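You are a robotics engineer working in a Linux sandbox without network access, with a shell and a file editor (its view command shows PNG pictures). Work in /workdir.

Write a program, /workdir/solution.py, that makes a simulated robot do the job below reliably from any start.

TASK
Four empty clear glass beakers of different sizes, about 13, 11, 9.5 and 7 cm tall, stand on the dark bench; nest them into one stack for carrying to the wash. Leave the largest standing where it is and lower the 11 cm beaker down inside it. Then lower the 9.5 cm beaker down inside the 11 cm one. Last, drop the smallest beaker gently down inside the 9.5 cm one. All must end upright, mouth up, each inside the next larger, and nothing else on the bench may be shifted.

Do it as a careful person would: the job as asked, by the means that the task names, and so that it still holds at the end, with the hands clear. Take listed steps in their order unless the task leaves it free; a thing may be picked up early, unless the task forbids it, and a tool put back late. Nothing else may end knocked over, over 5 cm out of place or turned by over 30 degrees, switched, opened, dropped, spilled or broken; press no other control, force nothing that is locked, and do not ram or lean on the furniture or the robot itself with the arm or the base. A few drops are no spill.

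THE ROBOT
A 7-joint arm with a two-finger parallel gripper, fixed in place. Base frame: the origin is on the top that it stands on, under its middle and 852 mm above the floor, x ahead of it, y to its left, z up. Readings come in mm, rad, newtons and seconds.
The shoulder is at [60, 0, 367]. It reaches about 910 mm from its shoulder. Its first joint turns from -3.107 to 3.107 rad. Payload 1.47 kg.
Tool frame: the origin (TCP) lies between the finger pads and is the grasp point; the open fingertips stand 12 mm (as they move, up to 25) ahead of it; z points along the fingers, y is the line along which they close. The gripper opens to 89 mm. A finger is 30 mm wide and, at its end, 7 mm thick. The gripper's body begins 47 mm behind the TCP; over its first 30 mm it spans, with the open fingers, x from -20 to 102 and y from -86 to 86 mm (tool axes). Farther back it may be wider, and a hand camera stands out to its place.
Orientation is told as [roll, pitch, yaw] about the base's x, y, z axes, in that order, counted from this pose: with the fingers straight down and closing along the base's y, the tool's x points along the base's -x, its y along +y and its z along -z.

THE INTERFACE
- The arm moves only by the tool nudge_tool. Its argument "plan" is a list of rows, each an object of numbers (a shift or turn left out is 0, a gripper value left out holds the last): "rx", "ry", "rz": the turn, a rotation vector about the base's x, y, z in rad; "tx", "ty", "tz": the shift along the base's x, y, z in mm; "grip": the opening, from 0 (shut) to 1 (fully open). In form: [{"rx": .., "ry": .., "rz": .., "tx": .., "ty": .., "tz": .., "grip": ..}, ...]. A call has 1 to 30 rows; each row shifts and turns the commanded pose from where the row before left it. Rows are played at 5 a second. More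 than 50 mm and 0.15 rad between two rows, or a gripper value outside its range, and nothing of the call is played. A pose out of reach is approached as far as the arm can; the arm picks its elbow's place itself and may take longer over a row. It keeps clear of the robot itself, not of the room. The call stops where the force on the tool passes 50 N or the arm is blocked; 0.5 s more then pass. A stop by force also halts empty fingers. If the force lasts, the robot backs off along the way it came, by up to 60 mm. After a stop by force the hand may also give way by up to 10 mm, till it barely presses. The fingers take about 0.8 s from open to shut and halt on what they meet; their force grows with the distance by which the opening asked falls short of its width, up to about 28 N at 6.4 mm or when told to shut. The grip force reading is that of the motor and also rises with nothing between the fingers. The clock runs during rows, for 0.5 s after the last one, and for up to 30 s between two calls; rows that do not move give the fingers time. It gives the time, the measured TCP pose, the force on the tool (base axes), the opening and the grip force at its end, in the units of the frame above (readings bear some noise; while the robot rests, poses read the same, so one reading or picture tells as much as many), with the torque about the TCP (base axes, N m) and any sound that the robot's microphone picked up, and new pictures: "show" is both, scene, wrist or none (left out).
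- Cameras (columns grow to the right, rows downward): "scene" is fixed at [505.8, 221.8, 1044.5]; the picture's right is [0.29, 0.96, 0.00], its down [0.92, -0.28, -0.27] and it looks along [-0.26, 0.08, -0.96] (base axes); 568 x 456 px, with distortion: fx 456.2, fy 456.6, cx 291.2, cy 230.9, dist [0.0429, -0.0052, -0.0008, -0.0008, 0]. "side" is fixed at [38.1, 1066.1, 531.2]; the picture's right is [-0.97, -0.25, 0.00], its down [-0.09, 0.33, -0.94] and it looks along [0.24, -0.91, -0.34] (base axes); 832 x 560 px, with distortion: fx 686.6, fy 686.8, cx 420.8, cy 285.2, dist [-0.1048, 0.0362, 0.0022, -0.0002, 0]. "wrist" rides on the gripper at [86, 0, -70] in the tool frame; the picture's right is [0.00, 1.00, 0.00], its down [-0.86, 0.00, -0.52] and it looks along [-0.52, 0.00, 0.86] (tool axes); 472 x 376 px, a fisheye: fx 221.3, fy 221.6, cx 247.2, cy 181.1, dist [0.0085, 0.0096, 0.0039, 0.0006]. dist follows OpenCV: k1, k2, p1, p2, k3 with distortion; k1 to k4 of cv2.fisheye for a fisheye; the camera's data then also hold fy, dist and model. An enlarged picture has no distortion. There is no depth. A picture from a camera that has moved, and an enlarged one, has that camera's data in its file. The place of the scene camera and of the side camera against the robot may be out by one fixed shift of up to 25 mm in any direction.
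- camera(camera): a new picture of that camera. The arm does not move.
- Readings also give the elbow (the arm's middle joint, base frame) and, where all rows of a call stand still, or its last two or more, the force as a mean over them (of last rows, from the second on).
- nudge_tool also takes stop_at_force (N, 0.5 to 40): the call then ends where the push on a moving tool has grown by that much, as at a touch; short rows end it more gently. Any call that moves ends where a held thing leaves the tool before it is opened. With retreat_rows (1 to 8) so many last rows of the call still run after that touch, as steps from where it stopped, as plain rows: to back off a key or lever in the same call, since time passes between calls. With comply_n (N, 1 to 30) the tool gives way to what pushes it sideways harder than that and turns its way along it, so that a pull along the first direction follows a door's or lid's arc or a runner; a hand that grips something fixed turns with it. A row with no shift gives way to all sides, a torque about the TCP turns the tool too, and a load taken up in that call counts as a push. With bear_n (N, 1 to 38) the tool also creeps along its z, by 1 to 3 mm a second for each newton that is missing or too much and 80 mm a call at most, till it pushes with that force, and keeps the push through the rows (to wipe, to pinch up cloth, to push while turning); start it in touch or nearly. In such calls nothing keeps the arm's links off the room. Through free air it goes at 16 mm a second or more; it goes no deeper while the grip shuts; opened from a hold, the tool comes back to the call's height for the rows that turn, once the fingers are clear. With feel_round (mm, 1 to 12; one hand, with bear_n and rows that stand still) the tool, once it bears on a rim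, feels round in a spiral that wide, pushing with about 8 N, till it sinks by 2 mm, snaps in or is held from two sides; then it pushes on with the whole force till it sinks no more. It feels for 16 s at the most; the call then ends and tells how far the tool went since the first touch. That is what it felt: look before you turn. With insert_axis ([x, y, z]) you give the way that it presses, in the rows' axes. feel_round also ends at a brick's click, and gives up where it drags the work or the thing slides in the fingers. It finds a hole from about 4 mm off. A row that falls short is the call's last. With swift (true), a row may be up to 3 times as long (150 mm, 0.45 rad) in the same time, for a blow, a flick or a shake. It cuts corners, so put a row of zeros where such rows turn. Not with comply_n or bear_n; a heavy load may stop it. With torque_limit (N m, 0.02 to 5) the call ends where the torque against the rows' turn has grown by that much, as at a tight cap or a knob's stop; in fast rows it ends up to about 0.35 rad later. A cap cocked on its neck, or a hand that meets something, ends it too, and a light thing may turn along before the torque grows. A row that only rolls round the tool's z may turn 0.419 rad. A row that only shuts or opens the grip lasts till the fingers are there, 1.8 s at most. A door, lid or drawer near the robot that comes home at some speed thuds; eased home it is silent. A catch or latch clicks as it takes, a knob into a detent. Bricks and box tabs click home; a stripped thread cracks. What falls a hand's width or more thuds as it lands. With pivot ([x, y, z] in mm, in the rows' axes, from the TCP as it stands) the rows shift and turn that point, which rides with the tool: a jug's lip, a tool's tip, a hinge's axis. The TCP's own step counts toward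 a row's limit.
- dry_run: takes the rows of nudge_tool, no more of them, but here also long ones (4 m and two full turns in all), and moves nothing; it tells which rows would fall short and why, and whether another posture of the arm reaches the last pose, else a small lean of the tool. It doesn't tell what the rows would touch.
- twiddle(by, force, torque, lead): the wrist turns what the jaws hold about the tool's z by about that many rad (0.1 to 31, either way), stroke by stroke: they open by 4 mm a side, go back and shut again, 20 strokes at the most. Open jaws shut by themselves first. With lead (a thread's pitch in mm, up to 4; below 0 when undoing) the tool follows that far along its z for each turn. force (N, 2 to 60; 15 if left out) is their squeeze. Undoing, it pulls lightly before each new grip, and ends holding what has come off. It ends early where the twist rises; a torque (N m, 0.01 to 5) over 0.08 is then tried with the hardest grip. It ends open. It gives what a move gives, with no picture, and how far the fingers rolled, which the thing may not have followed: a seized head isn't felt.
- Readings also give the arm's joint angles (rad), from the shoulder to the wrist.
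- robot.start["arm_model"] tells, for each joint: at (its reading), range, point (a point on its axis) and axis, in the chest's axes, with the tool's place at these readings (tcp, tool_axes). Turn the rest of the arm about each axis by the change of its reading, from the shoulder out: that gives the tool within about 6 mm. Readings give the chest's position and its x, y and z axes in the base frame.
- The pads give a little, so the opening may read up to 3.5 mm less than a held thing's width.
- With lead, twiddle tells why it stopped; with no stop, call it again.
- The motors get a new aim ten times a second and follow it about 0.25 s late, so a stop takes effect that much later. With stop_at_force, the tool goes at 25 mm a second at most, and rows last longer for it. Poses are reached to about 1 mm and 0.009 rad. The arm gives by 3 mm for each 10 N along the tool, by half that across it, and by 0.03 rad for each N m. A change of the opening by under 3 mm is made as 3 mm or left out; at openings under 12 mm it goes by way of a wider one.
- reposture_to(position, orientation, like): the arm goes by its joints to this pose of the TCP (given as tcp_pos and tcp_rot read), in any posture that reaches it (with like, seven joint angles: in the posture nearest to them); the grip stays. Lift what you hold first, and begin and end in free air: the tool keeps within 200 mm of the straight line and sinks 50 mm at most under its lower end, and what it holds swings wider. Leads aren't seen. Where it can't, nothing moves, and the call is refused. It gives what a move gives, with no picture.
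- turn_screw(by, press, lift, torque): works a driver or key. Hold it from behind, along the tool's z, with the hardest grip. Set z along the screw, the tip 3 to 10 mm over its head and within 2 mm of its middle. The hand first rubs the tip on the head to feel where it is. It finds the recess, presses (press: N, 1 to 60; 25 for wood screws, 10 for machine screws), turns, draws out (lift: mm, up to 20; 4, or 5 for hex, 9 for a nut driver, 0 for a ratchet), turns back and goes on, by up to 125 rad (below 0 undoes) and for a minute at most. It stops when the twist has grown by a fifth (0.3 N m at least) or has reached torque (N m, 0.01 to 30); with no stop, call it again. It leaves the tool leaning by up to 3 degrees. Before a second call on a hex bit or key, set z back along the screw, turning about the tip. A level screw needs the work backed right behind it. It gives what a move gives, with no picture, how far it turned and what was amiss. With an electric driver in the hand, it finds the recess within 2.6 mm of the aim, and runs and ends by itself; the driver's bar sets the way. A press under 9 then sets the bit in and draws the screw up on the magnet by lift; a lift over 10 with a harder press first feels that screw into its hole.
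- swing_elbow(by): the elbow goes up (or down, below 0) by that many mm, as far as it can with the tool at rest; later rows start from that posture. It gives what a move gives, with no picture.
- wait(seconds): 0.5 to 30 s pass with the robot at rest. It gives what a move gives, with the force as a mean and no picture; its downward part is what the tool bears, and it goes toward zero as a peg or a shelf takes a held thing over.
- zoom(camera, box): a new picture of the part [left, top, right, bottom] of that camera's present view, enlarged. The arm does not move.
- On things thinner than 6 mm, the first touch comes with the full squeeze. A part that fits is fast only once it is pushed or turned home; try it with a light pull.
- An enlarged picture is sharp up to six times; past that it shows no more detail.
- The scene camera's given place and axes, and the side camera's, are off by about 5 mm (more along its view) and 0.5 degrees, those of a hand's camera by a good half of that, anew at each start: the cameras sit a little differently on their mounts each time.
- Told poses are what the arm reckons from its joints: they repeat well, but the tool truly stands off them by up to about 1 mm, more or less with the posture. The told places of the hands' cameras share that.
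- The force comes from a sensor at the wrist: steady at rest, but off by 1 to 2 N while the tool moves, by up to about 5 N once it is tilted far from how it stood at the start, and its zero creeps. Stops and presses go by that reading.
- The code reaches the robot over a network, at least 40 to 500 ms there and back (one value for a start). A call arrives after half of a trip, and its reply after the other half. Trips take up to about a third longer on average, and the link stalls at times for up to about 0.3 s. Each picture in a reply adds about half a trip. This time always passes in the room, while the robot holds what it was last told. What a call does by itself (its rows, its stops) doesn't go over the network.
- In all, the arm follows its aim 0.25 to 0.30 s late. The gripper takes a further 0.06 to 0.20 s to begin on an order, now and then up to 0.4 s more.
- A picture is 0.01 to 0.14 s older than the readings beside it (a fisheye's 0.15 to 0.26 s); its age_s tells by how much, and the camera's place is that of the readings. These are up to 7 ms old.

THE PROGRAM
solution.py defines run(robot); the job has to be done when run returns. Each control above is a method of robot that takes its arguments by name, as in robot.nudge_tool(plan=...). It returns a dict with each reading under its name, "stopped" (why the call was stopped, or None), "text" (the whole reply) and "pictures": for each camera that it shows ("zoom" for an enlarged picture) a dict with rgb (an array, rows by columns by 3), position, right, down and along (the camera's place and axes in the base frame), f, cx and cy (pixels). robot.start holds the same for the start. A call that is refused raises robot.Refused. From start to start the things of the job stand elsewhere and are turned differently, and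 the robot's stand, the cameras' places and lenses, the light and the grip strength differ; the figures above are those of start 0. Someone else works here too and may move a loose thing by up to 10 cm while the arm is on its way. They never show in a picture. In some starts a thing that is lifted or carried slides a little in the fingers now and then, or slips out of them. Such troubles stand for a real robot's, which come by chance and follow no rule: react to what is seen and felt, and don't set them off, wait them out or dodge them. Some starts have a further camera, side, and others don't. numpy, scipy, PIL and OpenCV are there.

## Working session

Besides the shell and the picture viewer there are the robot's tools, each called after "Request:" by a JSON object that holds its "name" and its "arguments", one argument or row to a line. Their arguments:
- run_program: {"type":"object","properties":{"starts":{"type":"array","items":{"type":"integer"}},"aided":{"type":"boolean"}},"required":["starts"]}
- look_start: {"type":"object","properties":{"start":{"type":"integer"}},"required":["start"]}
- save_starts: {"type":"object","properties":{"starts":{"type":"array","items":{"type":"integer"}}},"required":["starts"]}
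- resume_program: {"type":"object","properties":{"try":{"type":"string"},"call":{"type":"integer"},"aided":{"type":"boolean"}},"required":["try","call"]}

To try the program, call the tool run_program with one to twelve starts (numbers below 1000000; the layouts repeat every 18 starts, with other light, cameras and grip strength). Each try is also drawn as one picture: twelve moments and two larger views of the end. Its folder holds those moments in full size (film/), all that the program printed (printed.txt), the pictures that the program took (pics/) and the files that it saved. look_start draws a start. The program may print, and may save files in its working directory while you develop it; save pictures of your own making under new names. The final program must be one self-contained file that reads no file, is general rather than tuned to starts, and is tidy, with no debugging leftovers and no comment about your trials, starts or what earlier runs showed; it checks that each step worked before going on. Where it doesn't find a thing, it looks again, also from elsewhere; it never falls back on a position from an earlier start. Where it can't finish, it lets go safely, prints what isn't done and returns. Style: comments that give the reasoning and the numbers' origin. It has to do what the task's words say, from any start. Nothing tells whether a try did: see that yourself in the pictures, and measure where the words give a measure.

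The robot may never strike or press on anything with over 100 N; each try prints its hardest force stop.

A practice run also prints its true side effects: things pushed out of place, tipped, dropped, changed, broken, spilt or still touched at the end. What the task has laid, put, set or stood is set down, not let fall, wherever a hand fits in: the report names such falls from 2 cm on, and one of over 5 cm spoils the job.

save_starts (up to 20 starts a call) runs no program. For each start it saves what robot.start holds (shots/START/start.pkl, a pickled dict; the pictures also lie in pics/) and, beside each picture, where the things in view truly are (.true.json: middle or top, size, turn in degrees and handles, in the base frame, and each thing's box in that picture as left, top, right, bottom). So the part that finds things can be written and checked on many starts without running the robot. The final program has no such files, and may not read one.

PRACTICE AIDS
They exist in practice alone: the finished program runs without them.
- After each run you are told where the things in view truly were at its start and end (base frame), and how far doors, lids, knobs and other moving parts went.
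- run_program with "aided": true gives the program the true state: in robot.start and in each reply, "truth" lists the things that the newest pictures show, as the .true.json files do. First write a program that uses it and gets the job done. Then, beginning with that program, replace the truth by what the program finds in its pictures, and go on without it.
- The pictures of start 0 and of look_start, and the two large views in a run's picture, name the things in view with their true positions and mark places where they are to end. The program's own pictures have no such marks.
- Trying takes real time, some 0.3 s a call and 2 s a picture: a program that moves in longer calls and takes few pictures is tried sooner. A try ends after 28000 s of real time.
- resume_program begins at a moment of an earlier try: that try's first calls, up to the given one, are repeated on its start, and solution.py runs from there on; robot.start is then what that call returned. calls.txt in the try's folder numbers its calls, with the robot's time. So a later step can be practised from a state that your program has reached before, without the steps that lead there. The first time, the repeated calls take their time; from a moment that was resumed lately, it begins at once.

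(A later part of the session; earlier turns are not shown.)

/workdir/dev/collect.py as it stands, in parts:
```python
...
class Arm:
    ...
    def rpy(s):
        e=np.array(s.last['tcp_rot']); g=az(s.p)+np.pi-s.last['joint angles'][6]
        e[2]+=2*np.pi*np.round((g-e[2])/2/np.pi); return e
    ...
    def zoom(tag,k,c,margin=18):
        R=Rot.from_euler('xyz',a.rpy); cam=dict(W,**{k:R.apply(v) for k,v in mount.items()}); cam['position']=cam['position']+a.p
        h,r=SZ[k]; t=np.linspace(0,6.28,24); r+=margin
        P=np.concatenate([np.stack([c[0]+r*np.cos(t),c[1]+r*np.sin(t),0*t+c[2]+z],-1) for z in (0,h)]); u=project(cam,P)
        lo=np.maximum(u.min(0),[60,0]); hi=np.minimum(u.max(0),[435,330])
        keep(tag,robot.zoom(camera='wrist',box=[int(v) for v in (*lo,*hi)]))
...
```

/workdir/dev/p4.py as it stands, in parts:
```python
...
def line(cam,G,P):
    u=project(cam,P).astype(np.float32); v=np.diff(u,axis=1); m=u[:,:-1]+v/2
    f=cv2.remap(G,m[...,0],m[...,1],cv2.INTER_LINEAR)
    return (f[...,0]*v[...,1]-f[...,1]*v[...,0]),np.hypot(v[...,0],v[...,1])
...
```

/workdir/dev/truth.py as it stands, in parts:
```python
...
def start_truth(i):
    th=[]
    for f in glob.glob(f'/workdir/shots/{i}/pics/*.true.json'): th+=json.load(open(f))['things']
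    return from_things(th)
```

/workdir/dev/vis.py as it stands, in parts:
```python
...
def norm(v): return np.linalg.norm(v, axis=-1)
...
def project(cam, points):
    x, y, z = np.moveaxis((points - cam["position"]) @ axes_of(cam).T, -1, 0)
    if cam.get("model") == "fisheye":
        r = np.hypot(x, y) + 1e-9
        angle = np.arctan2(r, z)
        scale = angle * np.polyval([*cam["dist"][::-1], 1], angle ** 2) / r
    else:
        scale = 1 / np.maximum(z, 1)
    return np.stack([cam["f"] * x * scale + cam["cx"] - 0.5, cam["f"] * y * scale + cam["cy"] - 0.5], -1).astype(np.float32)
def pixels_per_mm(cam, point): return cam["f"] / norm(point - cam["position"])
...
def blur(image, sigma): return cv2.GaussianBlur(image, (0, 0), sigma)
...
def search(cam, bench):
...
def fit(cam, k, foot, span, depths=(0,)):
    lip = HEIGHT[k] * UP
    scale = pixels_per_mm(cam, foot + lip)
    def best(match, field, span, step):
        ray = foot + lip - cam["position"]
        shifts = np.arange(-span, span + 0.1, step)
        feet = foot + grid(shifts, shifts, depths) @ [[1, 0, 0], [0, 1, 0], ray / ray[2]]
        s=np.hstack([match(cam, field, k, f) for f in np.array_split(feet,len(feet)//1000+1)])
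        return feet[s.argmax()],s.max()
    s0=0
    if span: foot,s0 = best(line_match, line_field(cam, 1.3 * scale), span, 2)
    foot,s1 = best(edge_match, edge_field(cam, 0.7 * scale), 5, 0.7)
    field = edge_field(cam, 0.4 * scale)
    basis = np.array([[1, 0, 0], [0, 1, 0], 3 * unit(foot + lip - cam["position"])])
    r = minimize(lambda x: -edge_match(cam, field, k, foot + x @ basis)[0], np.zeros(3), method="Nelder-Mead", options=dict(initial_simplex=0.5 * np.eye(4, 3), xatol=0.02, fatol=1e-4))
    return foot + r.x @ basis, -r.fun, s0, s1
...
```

View /tmp/a.png

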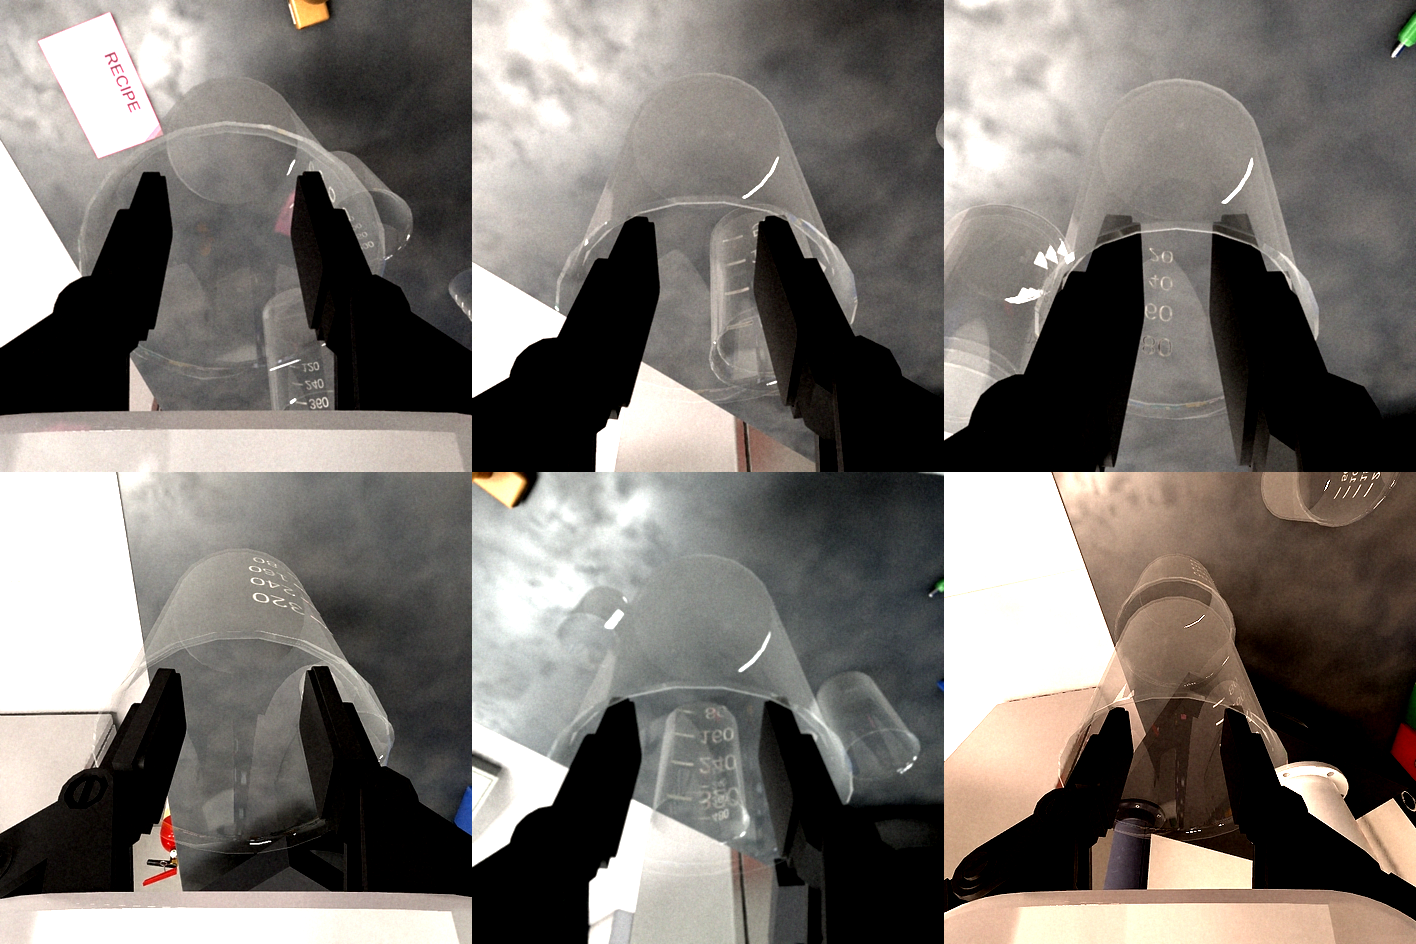

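```bash
cd /workdir; cat > dev/t4.py <<'E'
import sys,glob,pickle,time; sys.path.insert(0,'/workdir/dev')
from vis import *
import base; from truth import *
v=[]
for i in range(36):
    s=pickle.load(open(f'/workdir/shots/{i}/start.pkl','rb')); B=start_truth(i); p=s['pictures']['scene']; g=p['rgb'].mean(2); r=[]
    for k in range(4):
        u=base.project(p,B[k][:3]).astype(int); n=int(60*p['f']/1000); r.append(np.percentile(g[max(0,u[1]-n):u[1]+n,max(0,u[0]-n):u[0]+n],25))
    v.append((int(min(r)),int(max(r)),int(np.percentile(g,90))))
print(v)
for f in sorted(glob.glob('/workdir/runs/00[78]*/out.pkl'))[::2]:
    o,_=pickle.load(open(f,'rb')); B=[p for p in o if p['tag']=='hover3'][0]['B']; T=[];F=[]
    for p in o:
        if p['tag']=='tile_scene':
            g=p['rgb'].mean(2)
            for sc,k,ft in search(p,-5):
                if sc<.12: continue
                u=project(p,ft).astype(int); n=int(60*pixels_per_mm(p,ft)); x=int(np.percentile(g[max(0,u[1]-n):u[1]+n,max(0,u[0]-n):u[0]+n],25))
                (T if min(norm(ft[:2]-b[:2]) for b in B.values())<60 else F).append((int(sc*100),x))
    print(f[-15:-8],sorted(T)[::-1][:8],'F',sorted(F)[::-1][:8])
ims=[]
for f,t in [('008_start14','hover0'),('008_start16','hover2'),('008_start5','hover3'),('008_start3','hover1'),('008_start1','hover2'),('007_start15','hover0')]:
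    o,_=pickle.load(open(f'/workdir/runs/{f}/out.pkl','rb'))
    p=[p for p in o if p['tag']==t and p['cam']=='wrist'][0]; a=blur(p['rgb'].astype(np.float32),1.5)+5
    ref=np.median(a[40:190,170:320].reshape(-1,3),0); r=a/ref; col=(r.max(2)>1.45*r.min(2))&(r.max(2)>.3); bench=~col&(r.mean(2)>.45)&(r.mean(2)<1.5)
    b=p['rgb'][...,::-1].copy(); b[col]=(0,0,255); b[bench,1]+=50; ims.append(b)
cv2.imwrite('/tmp/a.png',np.vstack([np.hstack(ims[:3]),np.hstack(ims[3:])]))
print(s['arm_model'])
E
python dev/t4.py
```

```text
[(48, 70, 141), (56, 81, 168), (53, 75, 156), (51, 75, 141), (56, 65, 162), (51, 73, 135), (47, 64, 142), (51, 61, 139), (50, 70, 173), (50, 75, 141), (49, 69, 140), (38, 51, 131), (54, 74, 182), (51, 62, 158), (59, 92, 190), (44, 84, 197), (55, 64, 143), (55, 62, 163), (55, 64, 221), (54, 65, 141), (54, 73, 171), (56, 73, 170), (56, 66, 164), (52, 67, 184), (53, 74, 154), (49, 58, 144), (40, 69, 156), (58, 80, 162), (38, 63, 152), (44, 59, 132), (49, 77, 132), (56, 77, 147), (51, 88, 176), (42, 66, 144), (58, 187, 196), (50, 59, 144)]
_start0 [(37, 49), (33, 47), (31, 61), (30, 71), (28, 47), (15, 48)] F [(13, 91), (12, 22)]
_start1 [(34, 56), (31, 56), (29, 63), (26, 74), (25, 73), (22, 64)] F []
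start14 [(38, 62), (37, 60), (36, 54), (33, 61), (29, 76), (26, 67), (24, 82), (22, 91)] F [(18, 64), (18, 9), (17, 6), (16, 7), (15, 105), (15, 9), (14, 118), (14, 41)]
start17 [(44, 55), (42, 61), (37, 54), (35, 61), (33, 62), (31, 62), (28, 61), (22, 63)] F [(21, 40), (20, 40), (14, 59), (14, 59), (13, 89), (12, 36), (12, 14)]
_start3 [(40, 52), (36, 71), (33, 66), (32, 75), (31, 66), (29, 66), (24, 66), (18, 77)] F [(14, 91), (12, 92), (12, 88)]
_start8 [(39, 49), (37, 47), (37, 47), (36, 52), (35, 52), (29, 47), (26, 47), (24, 67)] F [(14, 63), (13, 81), (12, 81)]
{'at': [-0.95417, -0.44541, 0.09617, 2.22495, 0.04206, 1.36101, 2.26422], 'range': [[-3.05433, 3.05433], [-2.02458, 2.05949], [-3.05433, 3.05433], [-0.05236, 3.15905], [-3.05433, 3.05433], [-1.65806, 3.10669], [-3.05433, 3.05433]], 'point': [[60.0, 0.0, 0.0], [60.0, 0.0, 0.0], [-13.0, 103.0, 264.5], [18.4, 67.4, 287.0], [245.6, -200.3, 291.1], [245.6, -200.3, 291.1], [294.2, -258.6, 194.1]], 'axis': [[0.0, 0.0, 1.0], [0.8159, 0.5783, 0.0], [-0.2491, 0.3515, 0.9025], [0.762, 0.6463, -0.0413], [0.6259, -0.7514, -0.2089], [0.7683, 0.6401, -0.0002], [-0.0005, 0.0003, -1.0]], 'slides': [False, False, False, False, False, False, False], 'tcp': [294.2, -258.6, 44.3], 'tool_axes': [[-1.0, -0.0013, 0.0005], [-0.0013, 1.0, 0.0003], [-0.0005, 0.0003, -1.0]]}
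```

View /tmp/a.png

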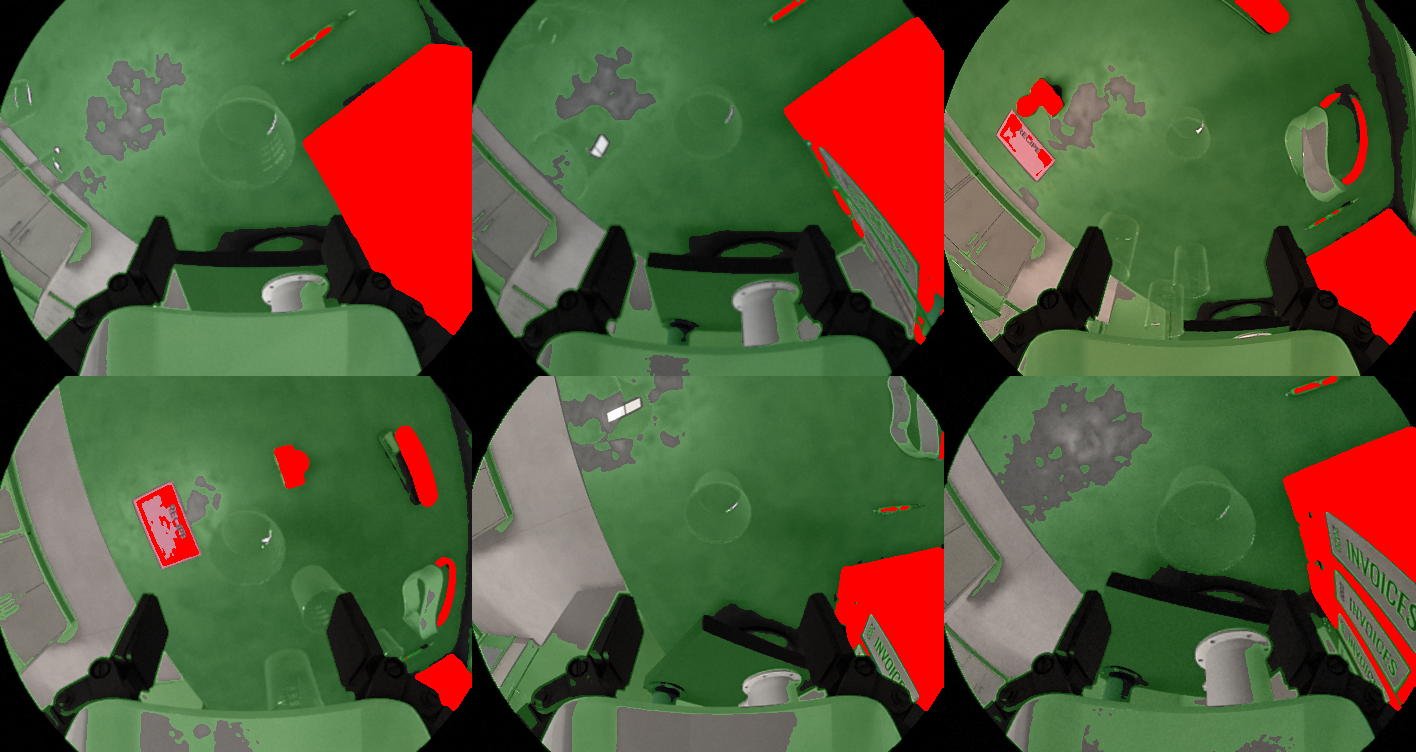

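```bash
cd /workdir; cat > solution.py <<'E'
"""Nest four glass beakers into the largest one.

Nested walls stand only about 3 mm apart, so no finger fits between them. Each
beaker is therefore carried from inside, by spreading the fingers in its mouth.

Clear glass shows only as a faint outline, so beakers are found by matching
their known outline: roughly in the room's cameras, then closely in the wrist
camera, whose mounting error is first solved from four views of one beaker.

Lengths are in mm, in the base frame. A "foot" is the middle of a beaker's
underside. A "turn" is the hand's (lean, yaw); it leans about the closing line.
"""
from collections import namedtuple

import cv2
import numpy as np
from scipy import ndimage
from scipy.optimize import least_squares, minimize
from scipy.spatial import cKDTree
from scipy.spatial.transform import Rotation

UP = np.array([0.0, 0.0, 1.0])

# The beakers' measures, largest first: height, outer radius of wall and of lip.
NAME = ("13 cm beaker", "11 cm beaker", "9.5 cm beaker", "7 cm beaker")
HEIGHT = (127, 111, 95, 70)
WALL = (47, 41, 35, 26.5)
LIP = (48.7, 42.7, 36.8, 27.7)
FLOOR = 4

# A grip puts the TCP `level` over the foot and from there `ahead` along the
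# fingers. They go in at the opening `free` and are then asked for `hold`.
Grip = namedtuple("Grip", "level ahead free hold")
# Inside, the tips go 24 to 29 mm deep: enough for a rigid hold, while the
# linkage, which cannot enter the largest mouth, still lets the two middle
# beakers reach the floor and the smallest come within 15 mm of it. The fingers
# meet the glass at openings of about 48, 37 and 20; `hold` is 5 past that.
INSIDE = {1: Grip(104, 0, 28, 53), 2: Grip(89, -4, 16, 42), 3: Grip(64, -6, 3, 25)}
# Outside, 22 under the lip keeps the gripper's body off the rim at any lean.
OUTSIDE = {k: Grip(HEIGHT[k] - 22, 0, min(89, 2 * WALL[k] + 20), 2 * WALL[k] - 9) for k in INSIDE}
OPEN = 89
# Spread fingers sit askew in the mouth when they lean, and hold only up to 15 degrees.
INSIDE_LEANS = np.radians(np.arange(-8, 15, 2))
ANY_LEANS = np.radians(np.arange(-8, 45, 2))

# Heights over the bench. The tallest things on it are ring binders; a shelf
# hangs at about 620, and the wrist's top is 300 over the TCP.
TALL_TOP = 320
SURVEY_LEVEL = 295  # TCP: the camera passes over the binders, the wrist under the shelf
HOVER_LEVEL = 180   # TCP: the fingertips pass 28 over the largest beaker
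LIFT = 150          # a carried foot passes 23 over it

# From the arm's model: the wrist joint lies 247 behind the TCP and 76 toward
# the shoulder, and can be 643 from the shoulder. The last joint turns 3.05 rad
# either way. Both limits are used with a margin.
SHOULDER = np.array([60.0, 0.0, 367.0])
WRIST_REACH = 635
ROLLS = np.linspace(-2.4, 2.4, 17)
# The hanging hand as balls (x, y, z, radius): camera, bracket, linkages, body.
HAND = np.array([[-72, 0, 85, 38], [-55, 0, 135, 40], [0, 52, 70, 35], [0, -52, 70, 35],
                 [0, 0, 115, 50], [0, 0, 190, 48], [0, 0, 260, 48]], float)

# edge_match gives a beaker about 0.75 in plain view and 0.55 behind other
# glass. Bare bench gets up to 0.28, a beaker of the next size up to 0.4.
SEEN_PLAINLY, SEEN_THROUGH_GLASS = 0.43, 0.34


class Trouble(Exception):
    """A step did not work as planned."""


# ---------------------------------------------------------------- geometry

def norm(v):
    return np.linalg.norm(v, axis=-1)


def unit(v):
    return v / (norm(v)[..., None] + 1e-9)


def apart(a, b):
    """Level distance."""
    return norm(a[..., :2] - b[..., :2])


def grid(*axes):
    return np.stack(np.meshgrid(*axes, indexing="ij"), -1).reshape(-1, len(axes)).astype(float)


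def outward_yaw(point):
    """The yaw at which the last joint reads zero: the camera is on the far side."""
    return np.arctan2(point[1], point[0] - SHOULDER[0]) + np.pi


def pointing(turn):
    return Rotation.from_euler("yz", turn).apply(-UP)


def grasp_point(foot, grip, turn):
    return foot + grip.level * UP + grip.ahead * pointing(turn)


def backed_up(point, turn, z):
    """Where the TCP gets to height z by backing from a point along the fingers."""
    axis = pointing(turn)
    return point + axis * (z - point[2]) / axis[2]


def arm_balls(points, turns):
    """For a row of poses: the wrist joint, and the centres and radii of balls round hand and wrist."""
    frames = Rotation.from_euler("yz", turns).as_matrix()
    back = frames[:, :, 2]
    right = unit(np.cross(points + 247 * back - SHOULDER, back))
    wrist = points + 247 * back + 76 * np.cross(right, back)
    hand = points[:, None] + HAND[:, :3] @ frames.transpose(0, 2, 1)
    # The forearm joins the wrist from the robot's right, by a housing 115 long.
    housing = np.stack([wrist, wrist + 70 * right], 1)
    return wrist, np.hstack([hand, housing]), np.r_[HAND[:, 3], 45, 45]


# ---------------------------------------------------------------- pictures

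def axes_of(cam):
    return np.array([cam["right"], cam["down"], cam["along"]])


def placed(cam, position, axes):
    return dict(cam, position=position, right=axes[0], down=axes[1], along=axes[2])


def remounted(cam, mount):
    """The camera, shifted by mount[:3] and turned by mount[3:] in its own axes."""
    axes = axes_of(cam)
    return placed(cam, cam["position"] + mount[:3] @ axes, Rotation.from_rotvec(mount[3:]).as_matrix() @ axes)


def project(cam, points):
    """Pixel indices of points in an enlarged picture or in the wrist's fisheye."""
    x, y, z = np.moveaxis((points - cam["position"]) @ axes_of(cam).T, -1, 0)
    if cam.get("model") == "fisheye":
        r = np.hypot(x, y) + 1e-9
        angle = np.arctan2(r, z)
        scale = cam["f"] * angle * np.polyval([*cam["dist"][::-1], 1], angle ** 2) / r
    else:
        scale = cam["f"] / np.maximum(z, 1)
    return np.stack([x * scale + cam["cx"] - 0.5, y * scale + cam["cy"] - 0.5], -1).astype(np.float32)


def sample(image, pixels):
    """The image at a table of pixels; zero outside it."""
    return cv2.remap(np.asarray(image, np.float32), pixels, None, cv2.INTER_LINEAR)


def pixels_per_mm(cam, point):
    return cam["f"] / norm(point - cam["position"])


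def blur(image, sigma):
    return cv2.GaussianBlur(image, (0, 0), sigma)


def log_grey(cam):
    return np.log(cam["rgb"].astype(np.float32).mean(2) + 10)


def line_field(cam, width):
    """Which way lines run at each pixel (as a doubled angle), however faint they are.

    Strength is levelled off just above the picture's grain, so that a bold
    edge counts hardly more than glass; broad streaks are taken out.
    """
    width = max(0.8, width)
    grey = blur(log_grey(cam), max(0.8, 0.35 * width))
    gx, gy = cv2.Scharr(grey, -1, 1, 0), cv2.Scharr(grey, -1, 0, 1)
    power = gx * gx + gy * gy
    grain = 2 * np.median(power) + 1e-6
    tensor = blur(np.dstack([gx * gx - gy * gy, 2 * gx * gy, power]) / np.sqrt(power + grain)[..., None], width)
    field = tensor[..., :2] / (tensor[..., 2:] + 0.7 * np.sqrt(grain))
    return field - 0.7 * blur(field, 5 * width)


def edge_field(cam, width):
    """Which way it gets brighter at each pixel, levelled off likewise."""
    width = max(0.8, width)
    grey = blur(log_grey(cam), width) - blur(log_grey(cam), 4 * width)
    slope = np.dstack([cv2.Scharr(grey, -1, 1, 0), cv2.Scharr(grey, -1, 0, 1)])
    power = (slope ** 2).sum(2)
    return slope / np.sqrt(power + 6 * np.median(power) + 1e-9)[..., None]


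def trace(cam, field, k, feet, inset, n):
    """Field, direction and length of each step round beaker k's outline, for each foot.

    The steps are 8n round the lip, 2n along each side and 8n round the foot.
    """
    h, r = HEIGHT[k], WALL[k] - inset
    feet = np.atleast_2d(feet)[:, None]
    across = np.cross(UP, cam["position"] - feet)
    v = unit(across)
    u = np.cross(v, UP)
    angle = np.linspace(0, 2 * np.pi, 8 * n + 1)[:, None]
    ring = np.cos(angle) * u + np.sin(angle) * v
    # The sides show where sight lines touch the wall: nowhere, from over the mouth.
    cos = np.minimum(r / (norm(across)[..., None] + 1e-9), 1)
    sin = np.sqrt(1 - cos ** 2)
    rise = np.linspace(5, h - 9, 2 * n + 1)[:, None] * (cos < 1) * UP
    curves = [(h - 0.5 - inset) * UP + (LIP[k] - inset) * ring,
              r * (cos * u + sin * v) + rise,
              r * (cos * u - sin * v) + rise[:, ::-1],
              3 * UP + (r - 0.7) * ring]
    pixels = [project(cam, feet + curve) for curve in curves]
    steps = np.hstack([np.diff(p, axis=1) for p in pixels])
    middles = np.hstack([p[:, :-1] for p in pixels]) + steps / 2
    return sample(field, middles), unit(steps), norm(steps) + 1e-9


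def line_match(cam, field, k, feet):
    """How well and how evenly lines follow the outline: tolerant, for searching."""
    f, d, length = trace(cam, field, k, feet, inset=1, n=4)
    agree = f[..., 0] * (d[..., 1] ** 2 - d[..., 0] ** 2) - 2 * f[..., 1] * d[..., 0] * d[..., 1]
    length[:, -32:] *= 0.6  # the foot is the faintest part
    agree = agree.reshape(len(f), -1, 4).mean(2)
    weight = length.reshape(len(f), -1, 4).sum(2)
    mean = np.average(agree, 1, weight)
    return mean - 0.5 * np.sqrt(np.average((agree - mean[:, None]) ** 2, 1, weight))


def edge_match(cam, field, k, feet):
    """How much of lip and sides is brighter inside than out, up to 1: sharp, for measuring."""
    f, d, length = (part[:, :144] for part in trace(cam, field, k, feet, inset=0, n=12))
    return np.average(f[..., 0] * d[..., 1] - f[..., 1] * d[..., 0], 1, length)


def match_all(match, cam, field, k, feet):
    return np.hstack([match(cam, field, k, part) for part in np.array_split(feet, len(feet) // 1000 + 1)])


def search(cam, bench):
    """Leads (score, beaker, foot) to what looks like a beaker within the arm's reach."""
    xs, ys = np.arange(-200, 950, 3), np.arange(-850, 850, 3)
    feet = grid(xs, ys, [bench])
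    pixels = project(cam, feet + 45 * UP)
    reach = apart(feet, SHOULDER)
    shown = (pixels > 0).all(1) & (pixels < cam["rgb"].shape[1::-1]).all(1) & (reach > 170) & (reach < 860)
    if not shown.any():
        return []
    scale = np.median(pixels_per_mm(cam, feet[shown]))
    field = line_field(cam, 1.3 * scale)
    scores = np.zeros((4, len(feet)))
    scores[:, shown] = [match_all(line_match, cam, field, k, feet[shown]) for k in range(4)]
    best = scores.max(0).reshape(len(xs), len(ys))
    leads = []
    # Beakers score 0.2 to 0.45, chance likenesses mostly under 0.15.
    for i in np.flatnonzero((best == ndimage.maximum_filter(best, 21)) & (best > 0.12)):
        around = cv2.getRectSubPix(cam["rgb"], (int(120 * scale),) * 2, pixels[i].tolist()).mean(2)
        if 25 < np.percentile(around, 25) < 110:  # the bench's grey, unlike walls and floor
            leads.append((best.flat[i], scores[:, i].argmax(), feet[i]))
    return leads


def fit(cam, k, foot, span, heights=(0,)):
    """The middle of beaker k's lip and its edge_match, for a foot within span of the given one."""
    rise = HEIGHT[k] * UP
    scale = pixels_per_mm(cam, foot + rise)
    stages = [(line_match, line_field(cam, 1.3 * scale), span, 2)] if span else []
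    for match, field, extent, step in stages + [(edge_match, edge_field(cam, 0.7 * scale), 7, 0.7)]:
        ray = foot + rise - cam["position"]
        basis = np.array([[1, 0, 0], [0, 1, 0], ray / ray[2]])
        shifts = np.arange(-extent, extent + 0.1, step)
        feet = foot + grid(shifts, shifts, heights) @ basis
        foot = feet[match_all(match, cam, field, k, feet).argmax()]
    field = edge_field(cam, 0.4 * scale)
    best = minimize(lambda x: -edge_match(cam, field, k, foot + x @ basis)[0], np.zeros(3), method="Nelder-Mead",
                    options=dict(initial_simplex=np.eye(4, 3) * [0.5, 0.5, 1.5], xatol=0.02))
    return foot + best.x @ basis + rise, -best.fun


def solve_mount(sightings):
    """From (picture, lip as fitted in it): the true lip, the camera's mount error, the worst misfit.

    Misfits count in standard errors: the mount's are the camera's stated
    ones; a fit is good to 0.3 mm across the view and 2 mm along it.
    """
    def misfit(x):
        errors = [x[3:] / [3, 3, 5, 0.009, 0.009, 0.009]]
        for cam, lip in sightings:
            true = remounted(cam, x[3:])
            seen = axes_of(cam) @ (lip - cam["position"])
            due = axes_of(true) @ (x[:3] - true["position"])
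            errors += [(unit(due) - unit(seen)) * norm(seen) / 0.3, [(norm(due) - norm(seen)) / 2]]
        return np.concatenate(errors)

    best = least_squares(misfit, np.r_[sightings[0][1], np.zeros(6)], loss="soft_l1", x_scale=[1] * 6 + [0.003] * 3)
    return best.x[:3], best.x[3:], np.abs(best.fun).max()


class BenchMap:
    """Where the bench is bare and where tall things stand, from the wrist's wide pictures.

    The binders are strongly coloured and the bench is dark grey. A column over
    the bench is taken as tall if it looks coloured up to 110 mm or more and
    the bench hardly ever shows through it.
    """
    CELLS = grid(np.arange(-250, 1000, 10), np.arange(-900, 900, 10))
    LEVELS = np.array([0, 35, 70, 110, 150, 190, 230])

    def __init__(self):
        self.in_view, self.grey, self.coloured = np.zeros((3, len(self.CELLS), len(self.LEVELS)))
        self.tall = cKDTree(self.CELLS[:0])

    def add(self, cam):
        rgb = blur(cam["rgb"].astype(np.float32), 1.5) + 5
        rows, columns = np.indices(rgb.shape[:2])
        right, down = (columns - cam["cx"]) / cam["f"], (rows - cam["cy"]) / cam["f"]
        # The fingers begin 0.1 rad under the picture's middle, its black border 1.05 rad out.
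        clear = (down < 0.1) & (np.hypot(right, down) < 1.05)
        ratio = rgb / np.median(rgb[clear & (abs(right) < 0.4)], 0)
        coloured = (ratio.max(2) > 1.4 * ratio.min(2)) & (ratio.max(2) > 0.3)
        grey = clear & ~coloured & (ratio.mean(2) > 0.45) & (ratio.mean(2) < 1.5)
        points = np.pad(self.CELLS, [(0, 0), (0, 1)])[:, None] + self.LEVELS[:, None] * UP
        pixels = project(cam, points)
        self.in_view += sample(clear, pixels)
        self.grey += sample(grey, pixels)
        self.coloured += sample(coloured, pixels)
        votes = self.coloured.sum(1)
        high = self.coloured[:, self.LEVELS >= 110].sum(1) >= 1
        self.tall = cKDTree(self.CELLS[high & (votes >= 3.5) & (votes > 5 * self.grey.sum(1))])

    def room(self):
        """How far each cell is from anything not seen to be bare bench."""
        bare = (self.grey[:, 0] > 0.4 * self.in_view[:, 0]) & (self.coloured[:, 0] < 0.5)
        return cKDTree(self.CELLS[~bare]).query(self.CELLS)[0]


# ---------------------------------------------------------------- motion

class Arm:
    """Straight moves to absolute poses."""

    def __init__(self, robot):
        self.robot, self.state = robot, robot.start

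    @property
    def point(self):
        return np.array(self.state["tcp_pos"])

    @property
    def rotation(self):
        return Rotation.from_euler("xyz", self.state["tcp_rot"])

    @property
    def turn(self):
        """The yaw is unwrapped by the last joint, so that turns stay in that joint's range."""
        _, lean, yaw = self.state["tcp_rot"]
        wound = outward_yaw(self.point) - self.state["joint angles"][6]
        return np.array([lean, yaw + 2 * np.pi * round((wound - yaw) / (2 * np.pi))])

    def play(self, point, turn, speed, opening=None, **options):
        """Play one straight move; tell whether it ran to its end."""
        start, end = np.r_[self.state["tcp_rot"][0], self.turn], np.r_[0, turn]
        # Rows last 0.2 s and may turn 0.15 rad.
        count = int(max(norm(point - self.point) / (0.2 * speed), norm(end - start) / 0.13)) + 1
        rotations = Rotation.from_euler("xyz", np.linspace(start, end, count + 1))
        shift = (point - self.point) / count
        rows = [dict(zip(("tx", "ty", "tz", "rx", "ry", "rz"), np.r_[shift, step].tolist()))
                for step in (rotations[1:] * rotations[:-1].inv()).as_rotvec()]
        if opening is not None:
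            rows[0]["grip"] = opening / OPEN
        rows.append({"tx": 0.0})  # a picture is up to 0.26 s old: let the arm settle for it
        for i in range(0, len(rows), 30):
            self.state = self.robot.nudge_tool(plan=rows[i:i + 30], **options)
            if self.state["stopped"]:
                return False
        return True

    def go(self, point, turn, speed=150, opening=None):
        if not self.play(point, turn, speed, opening):
            raise Trouble(f"a move was stopped ({self.state['stopped']})")

    def settle(self, point, turn):
        """Go there, and take out the error that a longer move leaves."""
        for _ in range(3):
            self.go(point, turn, speed=100)
            if norm(self.point - point) < 0.6 and norm(self.turn - turn) < 0.006:
                return
        if norm(self.point - point) > 2.5:
            raise Trouble("the arm falls short of its aim")

    def touches(self, point, turn, speed=25):
        """Move slowly, and tell whether a touch ended it; 3 N is just over the sensor's error."""
        return not self.play(point, turn, speed, stop_at_force=3)

    def set_opening(self, opening):
        self.state = self.robot.nudge_tool(plan=[{"grip": opening / OPEN}] + [{"tx": 0.0}] * 3)


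# ---------------------------------------------------------------- the job

class Nesting:
    def __init__(self, robot):
        self.robot, self.arm, self.map = robot, Arm(robot), BenchMap()
        self.bench = -5.0   # the robot stands on the bench, give or take 1 cm; calibrate() measures it
        self.mount = None   # the wrist camera's mounting error
        self.feet = {}      # where each free-standing beaker was last seen
        self.leads = []     # unchecked sightings
        self.nested = []    # the stack's feet, outermost first
        self.grip = None    # the grip in use, while the fingers are at a beaker
        self.origin = None  # where the carried beaker stood
        self.roll = 0.4     # the last joint's favoured angle

    # ---- choosing poses

    def crowding(self, start, start_turn, end, turn, ignored):
        """Cost of a straight move for coming within 25 of things; infinite out of reach."""
        wrist, centres, radii = arm_balls(np.linspace(start, end, 9)[1:], np.linspace(start_turn, turn, 9)[1:])
        stretch = norm(wrist - SHOULDER)
        if stretch[-1] > WRIST_REACH or stretch.max() > WRIST_REACH + 8:
            return np.inf
        things = [(self.map.tall.query(centres[..., :2])[0], TALL_TOP)]
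        things += [(apart(centres, foot) - LIP[k], HEIGHT[k]) for k, foot in self.feet.items() if k not in ignored]
        cost = 0.0
        for beside, top in things:
            gap = np.hypot(np.maximum(beside, 0), np.maximum(centres[..., 2] - self.bench - top, 0)) - radii
            intrusion = np.maximum(25 - gap, 0) ** 2
            cost += (intrusion.max(0) + intrusion[-1]).sum() / 2
        return cost

    def plan(self, stops, leans, ignored=()):
        """One turn for each stop, all of one lean so that a carried beaker stays upright.

        A stop is (place, route); route(turn) lists the TCP's points there.
        Gives None if no lean reaches them all.
        """
        best_cost, best = np.inf, None
        for lean in sorted(leans, key=abs):
            total = 2 * np.degrees(lean) ** 2  # 8 degrees weigh like 11 mm less clearance
            if total >= best_cost:
                break
            point, turns = self.arm.point, [self.arm.turn]
            for place, route in stops:
                options = []
                for roll in ROLLS:
                    turn = np.array([lean, outward_yaw(place) - roll])
                    points = route(turn)
                    cost = 5 * (roll - self.roll) ** 2 + self.crowding(point, turns[-1], points[0], turn, ignored)
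                    cost += sum(self.crowding(a, turn, b, turn, ignored) for a, b in zip(points, points[1:]))
                    options.append((cost, turn, points[-1]))
                cost, turn, point = min(options, key=lambda option: option[0])
                total += cost
                turns.append(turn)
            if total < best_cost:
                best_cost, best = total, turns[1:]
        return best

    def hover(self, target, level):
        """Point the hand at the target from that height over the bench."""
        def route(turn):
            return [backed_up(target, turn, self.bench + level)]

        turns = self.plan([(target, route)], ANY_LEANS)
        if turns is None:
            raise Trouble("a place to be looked at is out of reach")
        point, turn = route(turns[0])[0], turns[0]
        opening = None if self.grip else OPEN  # open fingers stay out of the view
        if self.arm.point[2] > point[2] + 30 and apart(self.arm.point, point) > 150:
            # Coming from higher up, sink late: the way may lead over something tall.
            self.arm.go(np.r_[(self.arm.point + point)[:2] / 2, self.arm.point[2]], (self.arm.turn + turn) / 2)
        self.arm.go(point, turn, opening=opening)

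    # ---- looking

    def wrist_picture(self, box=None):
        if box is None:
            cam = self.robot.camera(camera="wrist")["pictures"]["wrist"]
        else:
            cam = self.robot.zoom(camera="wrist", box=[int(v) for v in box])["pictures"]["zoom"]
        return cam if self.mount is None else remounted(cam, self.mount)

    def close_up(self, k, foot, span):
        """An enlarged wrist picture of where beaker k would be with its foot within span of there."""
        start = self.robot.start
        cam = start["pictures"]["wrist"]
        since = self.arm.rotation * Rotation.from_euler("xyz", start["tcp_rot"]).inv()
        cam = placed(cam, self.arm.point + since.apply(np.subtract(cam["position"], start["tcp_pos"])),
                     since.apply(axes_of(cam)))
        ring = Rotation.from_euler("z", np.arange(0, 6.2, 0.3)[:, None]).apply([LIP[k] + span + 4, 0, 0])
        pixels = project(cam, foot + np.vstack([ring, ring + HEIGHT[k] * UP]))
        pixels = np.clip(pixels, 0, cam["rgb"].shape[1::-1])
        return self.wrist_picture([*pixels.min(0), *pixels.max(0)])

    def measure(self, cam, k, guess, span, least):
        """Beaker k's foot, at the guess's height, or None if the picture does not show it there."""
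        calibrated = self.mount is not None
        lip, score = fit(cam, k, guess, span, (0,) if calibrated else (-10, 0, 10))
        excess = lip[2] - HEIGHT[k] - guess[2]
        if score < least or abs(excess) > (8 if calibrated else 25):
            return None
        # The known height fixes the distance better than the lip's apparent size does.
        ray = lip - cam["position"]
        return lip - ray * excess / ray[2] - HEIGHT[k] * UP

    def look(self, k, guess, span):
        """Note where beaker k stands if it is within span of the guess; tell whether it is."""
        least = SEEN_THROUGH_GLASS if self.grip else SEEN_PLAINLY
        foot = self.measure(self.close_up(k, guess, span), k, guess, span, least)
        if foot is not None:
            self.feet[k] = foot
        return foot is not None

    def scan_room(self, camera="scene"):
        """Gather leads from four overlapping enlargements: the plain picture is too coarse for glass."""
        if camera in self.robot.start["pictures"]:
            size = self.robot.start["pictures"][camera]["rgb"].shape[1::-1]
            for corner in grid([0, 0.42], [0, 0.42]):
                box = np.r_[corner * size, (corner + 0.58) * size].astype(int).tolist()
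                self.leads += search(self.robot.zoom(camera=camera, box=box)["pictures"]["zoom"], self.bench)

    def scan_around(self, place):
        """Gather leads with the wrist camera, turning it about over a place."""
        size = np.tile(self.robot.start["pictures"]["wrist"]["rgb"].shape[1::-1], 2)
        self.hover(place, SURVEY_LEVEL)
        point = np.r_[place[:2], self.bench + SURVEY_LEVEL]
        for roll in (2.3, 0.8, -0.8, -2.3):
            self.arm.go(point, [0, outward_yaw(place) - roll])
            for box in ([0.12, 0, 0.6, 0.6], [0.45, 0, 0.93, 0.6]):  # the view past the fingers, in halves
                self.leads += search(self.wrist_picture(size * box), self.bench)

    def middle(self):
        """A place in easy reach amid the known beakers, or else where the scene camera looks."""
        cam = self.robot.start["pictures"]["scene"]
        aim = cam["position"] - np.multiply(cam["along"], cam["position"][2] / cam["along"][2])
        out = (np.mean([aim, *self.feet.values()], 0) - SHOULDER)[:2]
        return np.r_[SHOULDER[:2] + unit(out) * np.clip(norm(out), 350, 600), self.bench]

    def places_for(self, k):
        """Where beaker k may be, the likeliest first, looking from elsewhere as they run out."""
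        if k in self.feet:
            yield self.feet[k]
        tried = []
        for scan, least in ((None, 0.2), (self.scan_room, 0.2), (lambda: self.scan_around(self.middle()), 0.18),
                            (self.scan_room, 0.15), (lambda: self.scan_room("side"), 0.12)):
            if scan:
                scan()
            for _ in range(2):
                taken = tried + [foot for j, foot in self.feet.items() if j != k]
                fresh = [(score, foot) for score, j, foot in self.leads
                         if j == k and score > least and all(apart(foot, other) > 45 for other in taken)]
                if fresh:
                    tried.append(max(fresh, key=lambda lead: lead[0])[1])
                    yield tried[-1]

    def find(self, k):
        """Visit the places where beaker k may be, from high up, and map what stands about them."""
        for place in self.places_for(k):
            self.hover(place + HEIGHT[k] * UP, SURVEY_LEVEL)
            self.map.add(self.wrist_picture())
            # A room camera may be 35 out, and someone may have moved the beaker by 100.
            if self.look(k, place, 36) or self.look(k, place, 120):
                self.leads = [lead for lead in self.leads if lead[1] != k]
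                return
        raise Trouble(f"the {NAME[k]} is nowhere to be seen standing")

    def calibrate(self):
        """Solve the wrist camera's mount and the bench's height at the beaker with most room.

        Views from all round show the mount's sideways error; leaning ones
        tell its error along the tool from the bench's height.
        """
        def room(k):
            return min(self.map.tall.query(self.feet[k][:2])[0], 260) - abs(apart(self.feet[k], SHOULDER) - 480) / 3

        k = max(self.feet, key=room)
        lip = self.feet[k] + HEIGHT[k] * UP
        self.hover(lip, HOVER_LEVEL + 50)
        sightings = []
        for roll, lean, higher in ((1.8, -0.25, 10), (0.6, 0.3, 50), (-1.8, 0.3, 10), (-0.6, -0.25, 50)):
            turn = [lean, outward_yaw(lip) - roll]
            self.arm.go(backed_up(lip, turn, self.bench + HOVER_LEVEL + higher), turn)
            cam = self.close_up(k, self.feet[k], 20)
            seen, score = fit(cam, k, self.feet[k], 20, (-10, 0, 10))
            if score > SEEN_PLAINLY:
                sightings.append((cam, seen))
        lip, mount, misfit = solve_mount(sightings) if len(sightings) >= 3 else (None, None, np.inf)
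        if misfit > 5:
            self.find(k)
            raise Trouble(f"the views of the {NAME[k]} disagree")
        self.mount, self.bench = mount, lip[2] - HEIGHT[k]
        self.feet = {j: np.r_[foot[:2], self.bench] for j, foot in self.feet.items()}

    def inspect_stack(self):
        """See from above which beakers stand in the stack, each on the floor of the one before."""
        self.hover(self.feet[0] + HEIGHT[0] * UP, HOVER_LEVEL + 10)
        cam = self.close_up(0, self.feet[0], 20)
        foot = self.measure(cam, 0, self.feet[0], 20, SEEN_PLAINLY)
        if foot is None:
            self.find(0)
            raise Trouble(f"the {NAME[0]} was not where it had been")
        self.feet[0], self.nested = foot, [foot]
        for k in (1, 2, 3):
            foot = self.measure(cam, k, foot + FLOOR * UP, 0, SEEN_THROUGH_GLASS)
            if foot is None:
                break
            self.nested.append(foot)
            self.feet.pop(k, None)

    # ---- handling

    def pick_stop(self, foot, grip):
        def route(turn):
            grasp = grasp_point(foot, grip, turn)
            return [backed_up(grasp, turn, self.bench + HOVER_LEVEL), grasp, grasp + LIFT * UP]
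        return foot, route

    def put_stop(self, foot, grip):
        def route(turn):
            grasp = grasp_point(foot, grip, turn)
            return [grasp + LIFT * UP, grasp]
        return foot, route

    def holding(self):
        """Fingers that bear on glass stay short of the opening asked."""
        return abs(self.arm.state["width"] - self.grip.hold) > 1.5

    def check_hold(self, k):
        if not self.holding():
            raise Trouble(f"the {NAME[k]} is not in the fingers")

    def pick(self, k, grip, turn):
        """Look at beaker k once more from right over it, take it and lift it."""
        planned = self.feet[k]
        self.arm.go(backed_up(grasp_point(planned, grip, turn), turn, self.bench + HOVER_LEVEL), turn, opening=OPEN)
        if not self.look(k, planned, 20):
            self.find(k)
            raise Trouble(f"the {NAME[k]} was not where it had been")
        grasp = grasp_point(self.feet[k], grip, turn)
        self.arm.set_opening(grip.free)
        self.grip = grip
        self.arm.settle(grasp - 50 * pointing(turn), turn)  # the tips are still short of the rim
        if self.arm.touches(grasp, turn) and norm(self.arm.point - grasp) > 3:
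            raise Trouble(f"the fingers met something at the {NAME[k]}")
        self.arm.set_opening(grip.hold)
        self.check_hold(k)
        self.origin = self.feet[k]
        self.arm.go(grasp + LIFT * UP, turn, speed=100)
        self.check_hold(k)

    def let_go(self):
        """Free the fingers and draw them straight out."""
        self.arm.set_opening(self.grip.free)
        self.origin, turn = None, self.arm.turn
        if self.arm.point[2] < self.bench + HOVER_LEVEL:
            self.arm.go(self.arm.point - 45 * pointing(turn), turn, speed=50)
            self.arm.go(np.r_[self.arm.point[:2], self.bench + HOVER_LEVEL + 10], turn)
        self.grip = None

    def set_down(self, foot, turn):
        """Stand the carried beaker on the bench."""
        grasp = grasp_point(foot, self.grip, turn)
        self.arm.go(grasp + LIFT * UP, turn, speed=120)
        if self.holding():
            if self.arm.touches(grasp + 6 * UP, turn) and self.arm.point[2] > grasp[2] + 15:
                raise Trouble("something is in the way on the bench")
            self.arm.touches(grasp - 4 * UP, turn, speed=8)
        self.let_go()

    def free_spot(self, k):
        """Bare bench in easy reach, with room for the hand, as near to beaker k as may be."""
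        cells, room = self.map.CELLS, self.map.room()
        for j, foot in self.feet.items():
            if j != k:
                room = np.minimum(room, apart(cells, foot) - LIP[j] - 30)
        reach = apart(cells, SHOULDER)
        room[(reach < 330) | (reach > 680)] = 0  # clear of the robot's stand, and no lean needed
        best = np.argmax(np.minimum(room, 80) - 0.1 * apart(cells, self.feet[k]))
        if room[best] < LIP[k] + 12:
            raise Trouble("no free spot on the bench")
        return np.r_[cells[best], self.bench]

    def fetch(self, k):
        """Bring a far beaker nearer. Held from outside, it allows the lean that the reach needs."""
        spot, grip = self.free_spot(k), OUTSIDE[k]
        turns = self.plan([self.pick_stop(self.feet[k], grip), self.put_stop(spot, grip)], ANY_LEANS, [k])
        if turns is None:
            raise Trouble(f"the {NAME[k]} is out of reach")
        self.pick(k, grip, turns[0])
        self.set_down(spot, turns[1])
        self.feet[k] = spot

    def sight_mouth(self, k, turn):
        """Carry beaker k over the stack and see, through it, where the floor is that it will stand on."""
        self.arm.go(grasp_point(self.feet[0], self.grip, turn) + LIFT * UP, turn, speed=120)
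        self.check_hold(k)
        cam = self.close_up(0, self.feet[0], 20)
        foot = self.measure(cam, 0, self.feet[0], 20, SEEN_THROUGH_GLASS)
        if foot is not None and k > 1:
            foot = self.measure(cam, k - 1, foot + (k - 1) * FLOOR * UP, 0, SEEN_THROUGH_GLASS)
        return None if foot is None else foot + FLOOR * UP

    def nest(self, k):
        grip = INSIDE[k]

        def plan_carry():
            stops = [self.pick_stop(self.feet[k], grip), self.put_stop(self.feet[0], grip)]
            return self.plan(stops, INSIDE_LEANS, [k])

        if k not in self.feet:
            self.find(k)
        turns = plan_carry()
        if turns is None:
            self.fetch(k)
            turns = plan_carry()
        if turns is None:
            raise Trouble("the stack is out of reach")
        self.pick(k, grip, turns[0])
        turn = turns[1]
        floor = self.sight_mouth(k, turn)
        if floor is None:
            raise Trouble("the stack was not where it had been")
        seat = grasp_point(floor, grip, turn)
        self.arm.settle(np.r_[seat[:2], self.arm.point[2]], turn)
        # With the TCP 96 to 108 over the bench, the foot meets the floor or the
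        # linkage the largest rim. A touch well above that is one on the mouth.
        if not self.arm.touches(np.r_[seat[:2], self.bench + 112], turn):
            self.arm.touches(seat - 3 * UP, turn, speed=8)
        if self.arm.point[2] > self.bench + 122:
            raise Trouble(f"the {NAME[k]} caught on the way down")
        self.let_go()

    def recover(self):
        """Get the hand empty and clear: a beaker still held goes back where it stood."""
        if self.grip is None:
            return
        if self.origin is None or not self.holding():
            self.let_go()
            return
        turn = self.arm.turn
        self.arm.go(np.r_[self.arm.point[:2], grasp_point(self.origin, self.grip, turn)[2] + LIFT], turn, speed=50)
        turns = self.plan([self.put_stop(self.origin, self.grip)], [turn[0]]) or [turn]
        self.set_down(self.origin, turns[0])

    def work(self):
        """Carry on from whatever has been done so far."""
        self.recover()
        if self.mount is None:
            if not self.feet:
                self.scan_room()
            # The clearest first: by the time for a hidden one, the arm has left its place.
            clarity = [max([score for score, j, _ in self.leads if j == k], default=0) for k in range(4)]
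            for k in sorted(set(range(4)) - set(self.feet), key=lambda k: -clarity[k]):
                self.find(k)
            self.calibrate()
        self.inspect_stack()
        for k in range(len(self.nested), 4):
            self.nest(k)
            self.inspect_stack()
            if len(self.nested) <= k:
                raise Trouble(f"the {NAME[k]} is not seen in the stack")
            print(f"The {NAME[k]} stands in the {NAME[k - 1]}.")
        self.hover(self.feet[0] + HEIGHT[0] * UP, SURVEY_LEVEL)


def run(robot):
    job = Nesting(robot)
    # Each new attempt favours another side to look and grip from.
    for job.roll in (0.4, -0.5, 1.2) * 3:
        try:
            job.work()
            return
        except (Trouble, robot.Refused) as trouble:
            print(f"Setback: {trouble}.")
    try:
        job.recover()
    except (Trouble, robot.Refused) as trouble:
        print(f"The hand could not be cleared: {trouble}.")
    for k in range(max(len(job.nested), 1), 4):
        print(f"Not done: the {NAME[k]} is not in the {NAME[k - 1]}.")
E
cp solution.py dev/sol.py
cat > dev/debug_tail.py <<'E'


# DEBUG
import pickle as _pk
_fit=fit
def fit(cam,k,foot,span,heights=(0,)):
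    lip,s=_fit(cam,k,foot,span,heights); _log(f'fit k{k} span{span} {(lip-HEIGHT[k]*UP).round(1)} d{(lip-HEIGHT[k]*UP-foot).round(1)} s{s:.2f}'); return lip,s
_sm=solve_mount
def solve_mount(s):
    r=_sm(s); _log(f'mount n{len(s)} {r[0].round(1)} {(r[1]*[1,1,1,1e3,1e3,1e3]).round(1)} {r[2]:.1f}'); return r
_L=[]; _J=[]
def _log(t): _L.append(f"{_J[0].arm.state['clock']:6.1f} {t}")
def _wrap(c,n,f):
    o=getattr(c,n)
    def w(s,*a,**k):
        r=o(s,*a,**k); t=f(s,a,k,r)
        if t: _log(n+' '+t)
        return r
    setattr(c,n,w)
_wrap(Nesting,'__init__',lambda s,a,k,r:_J.insert(0,s))
_wrap(Nesting,'plan',lambda s,a,k,r:str(r and [(round(np.degrees(t[0])),round(float(outward_yaw(p[0])-t[1]),1)) for t,p in zip(r,a[0])]))
for _n in('scan_room','scan_around'): _wrap(Nesting,_n,lambda s,a,k,r:' '.join(f'{x:.2f}:{j}{f[:2].round()}' for x,j,f in sorted(s.leads,key=lambda l:-l[0])[:12]))
_wrap(Arm,'set_opening',lambda s,a,k,r:f"{a[0]} -> {s.state['width']} F{s.state['ft_force']}")
_wrap(Arm,'play',lambda s,a,k,r:f"{np.round(a[0],1)} err{(s.point-a[0]).round(1)} w{s.state['width']} F{s.state['ft_force']} {'touch' if k else ''} {s.state['stopped'] or ''}")
_run=run
def run(robot):
    try: _run(robot)
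    finally:
        open('log.txt','w').write('\n'.join(_L)+'\n'); j=_J[0]
        _pk.dump(dict(tall=j.map.tall.data,room=j.map.room(),bench=j.bench,mount=j.mount),open('map.pkl','wb'))
E
cat > dev/mk.sh <<'E'
cat /workdir/dev/sol.py /workdir/dev/debug_tail.py $@ > /workdir/solution.py
E
sh dev/mk.sh; python -c "import solution"
```

```text
(no output)
```

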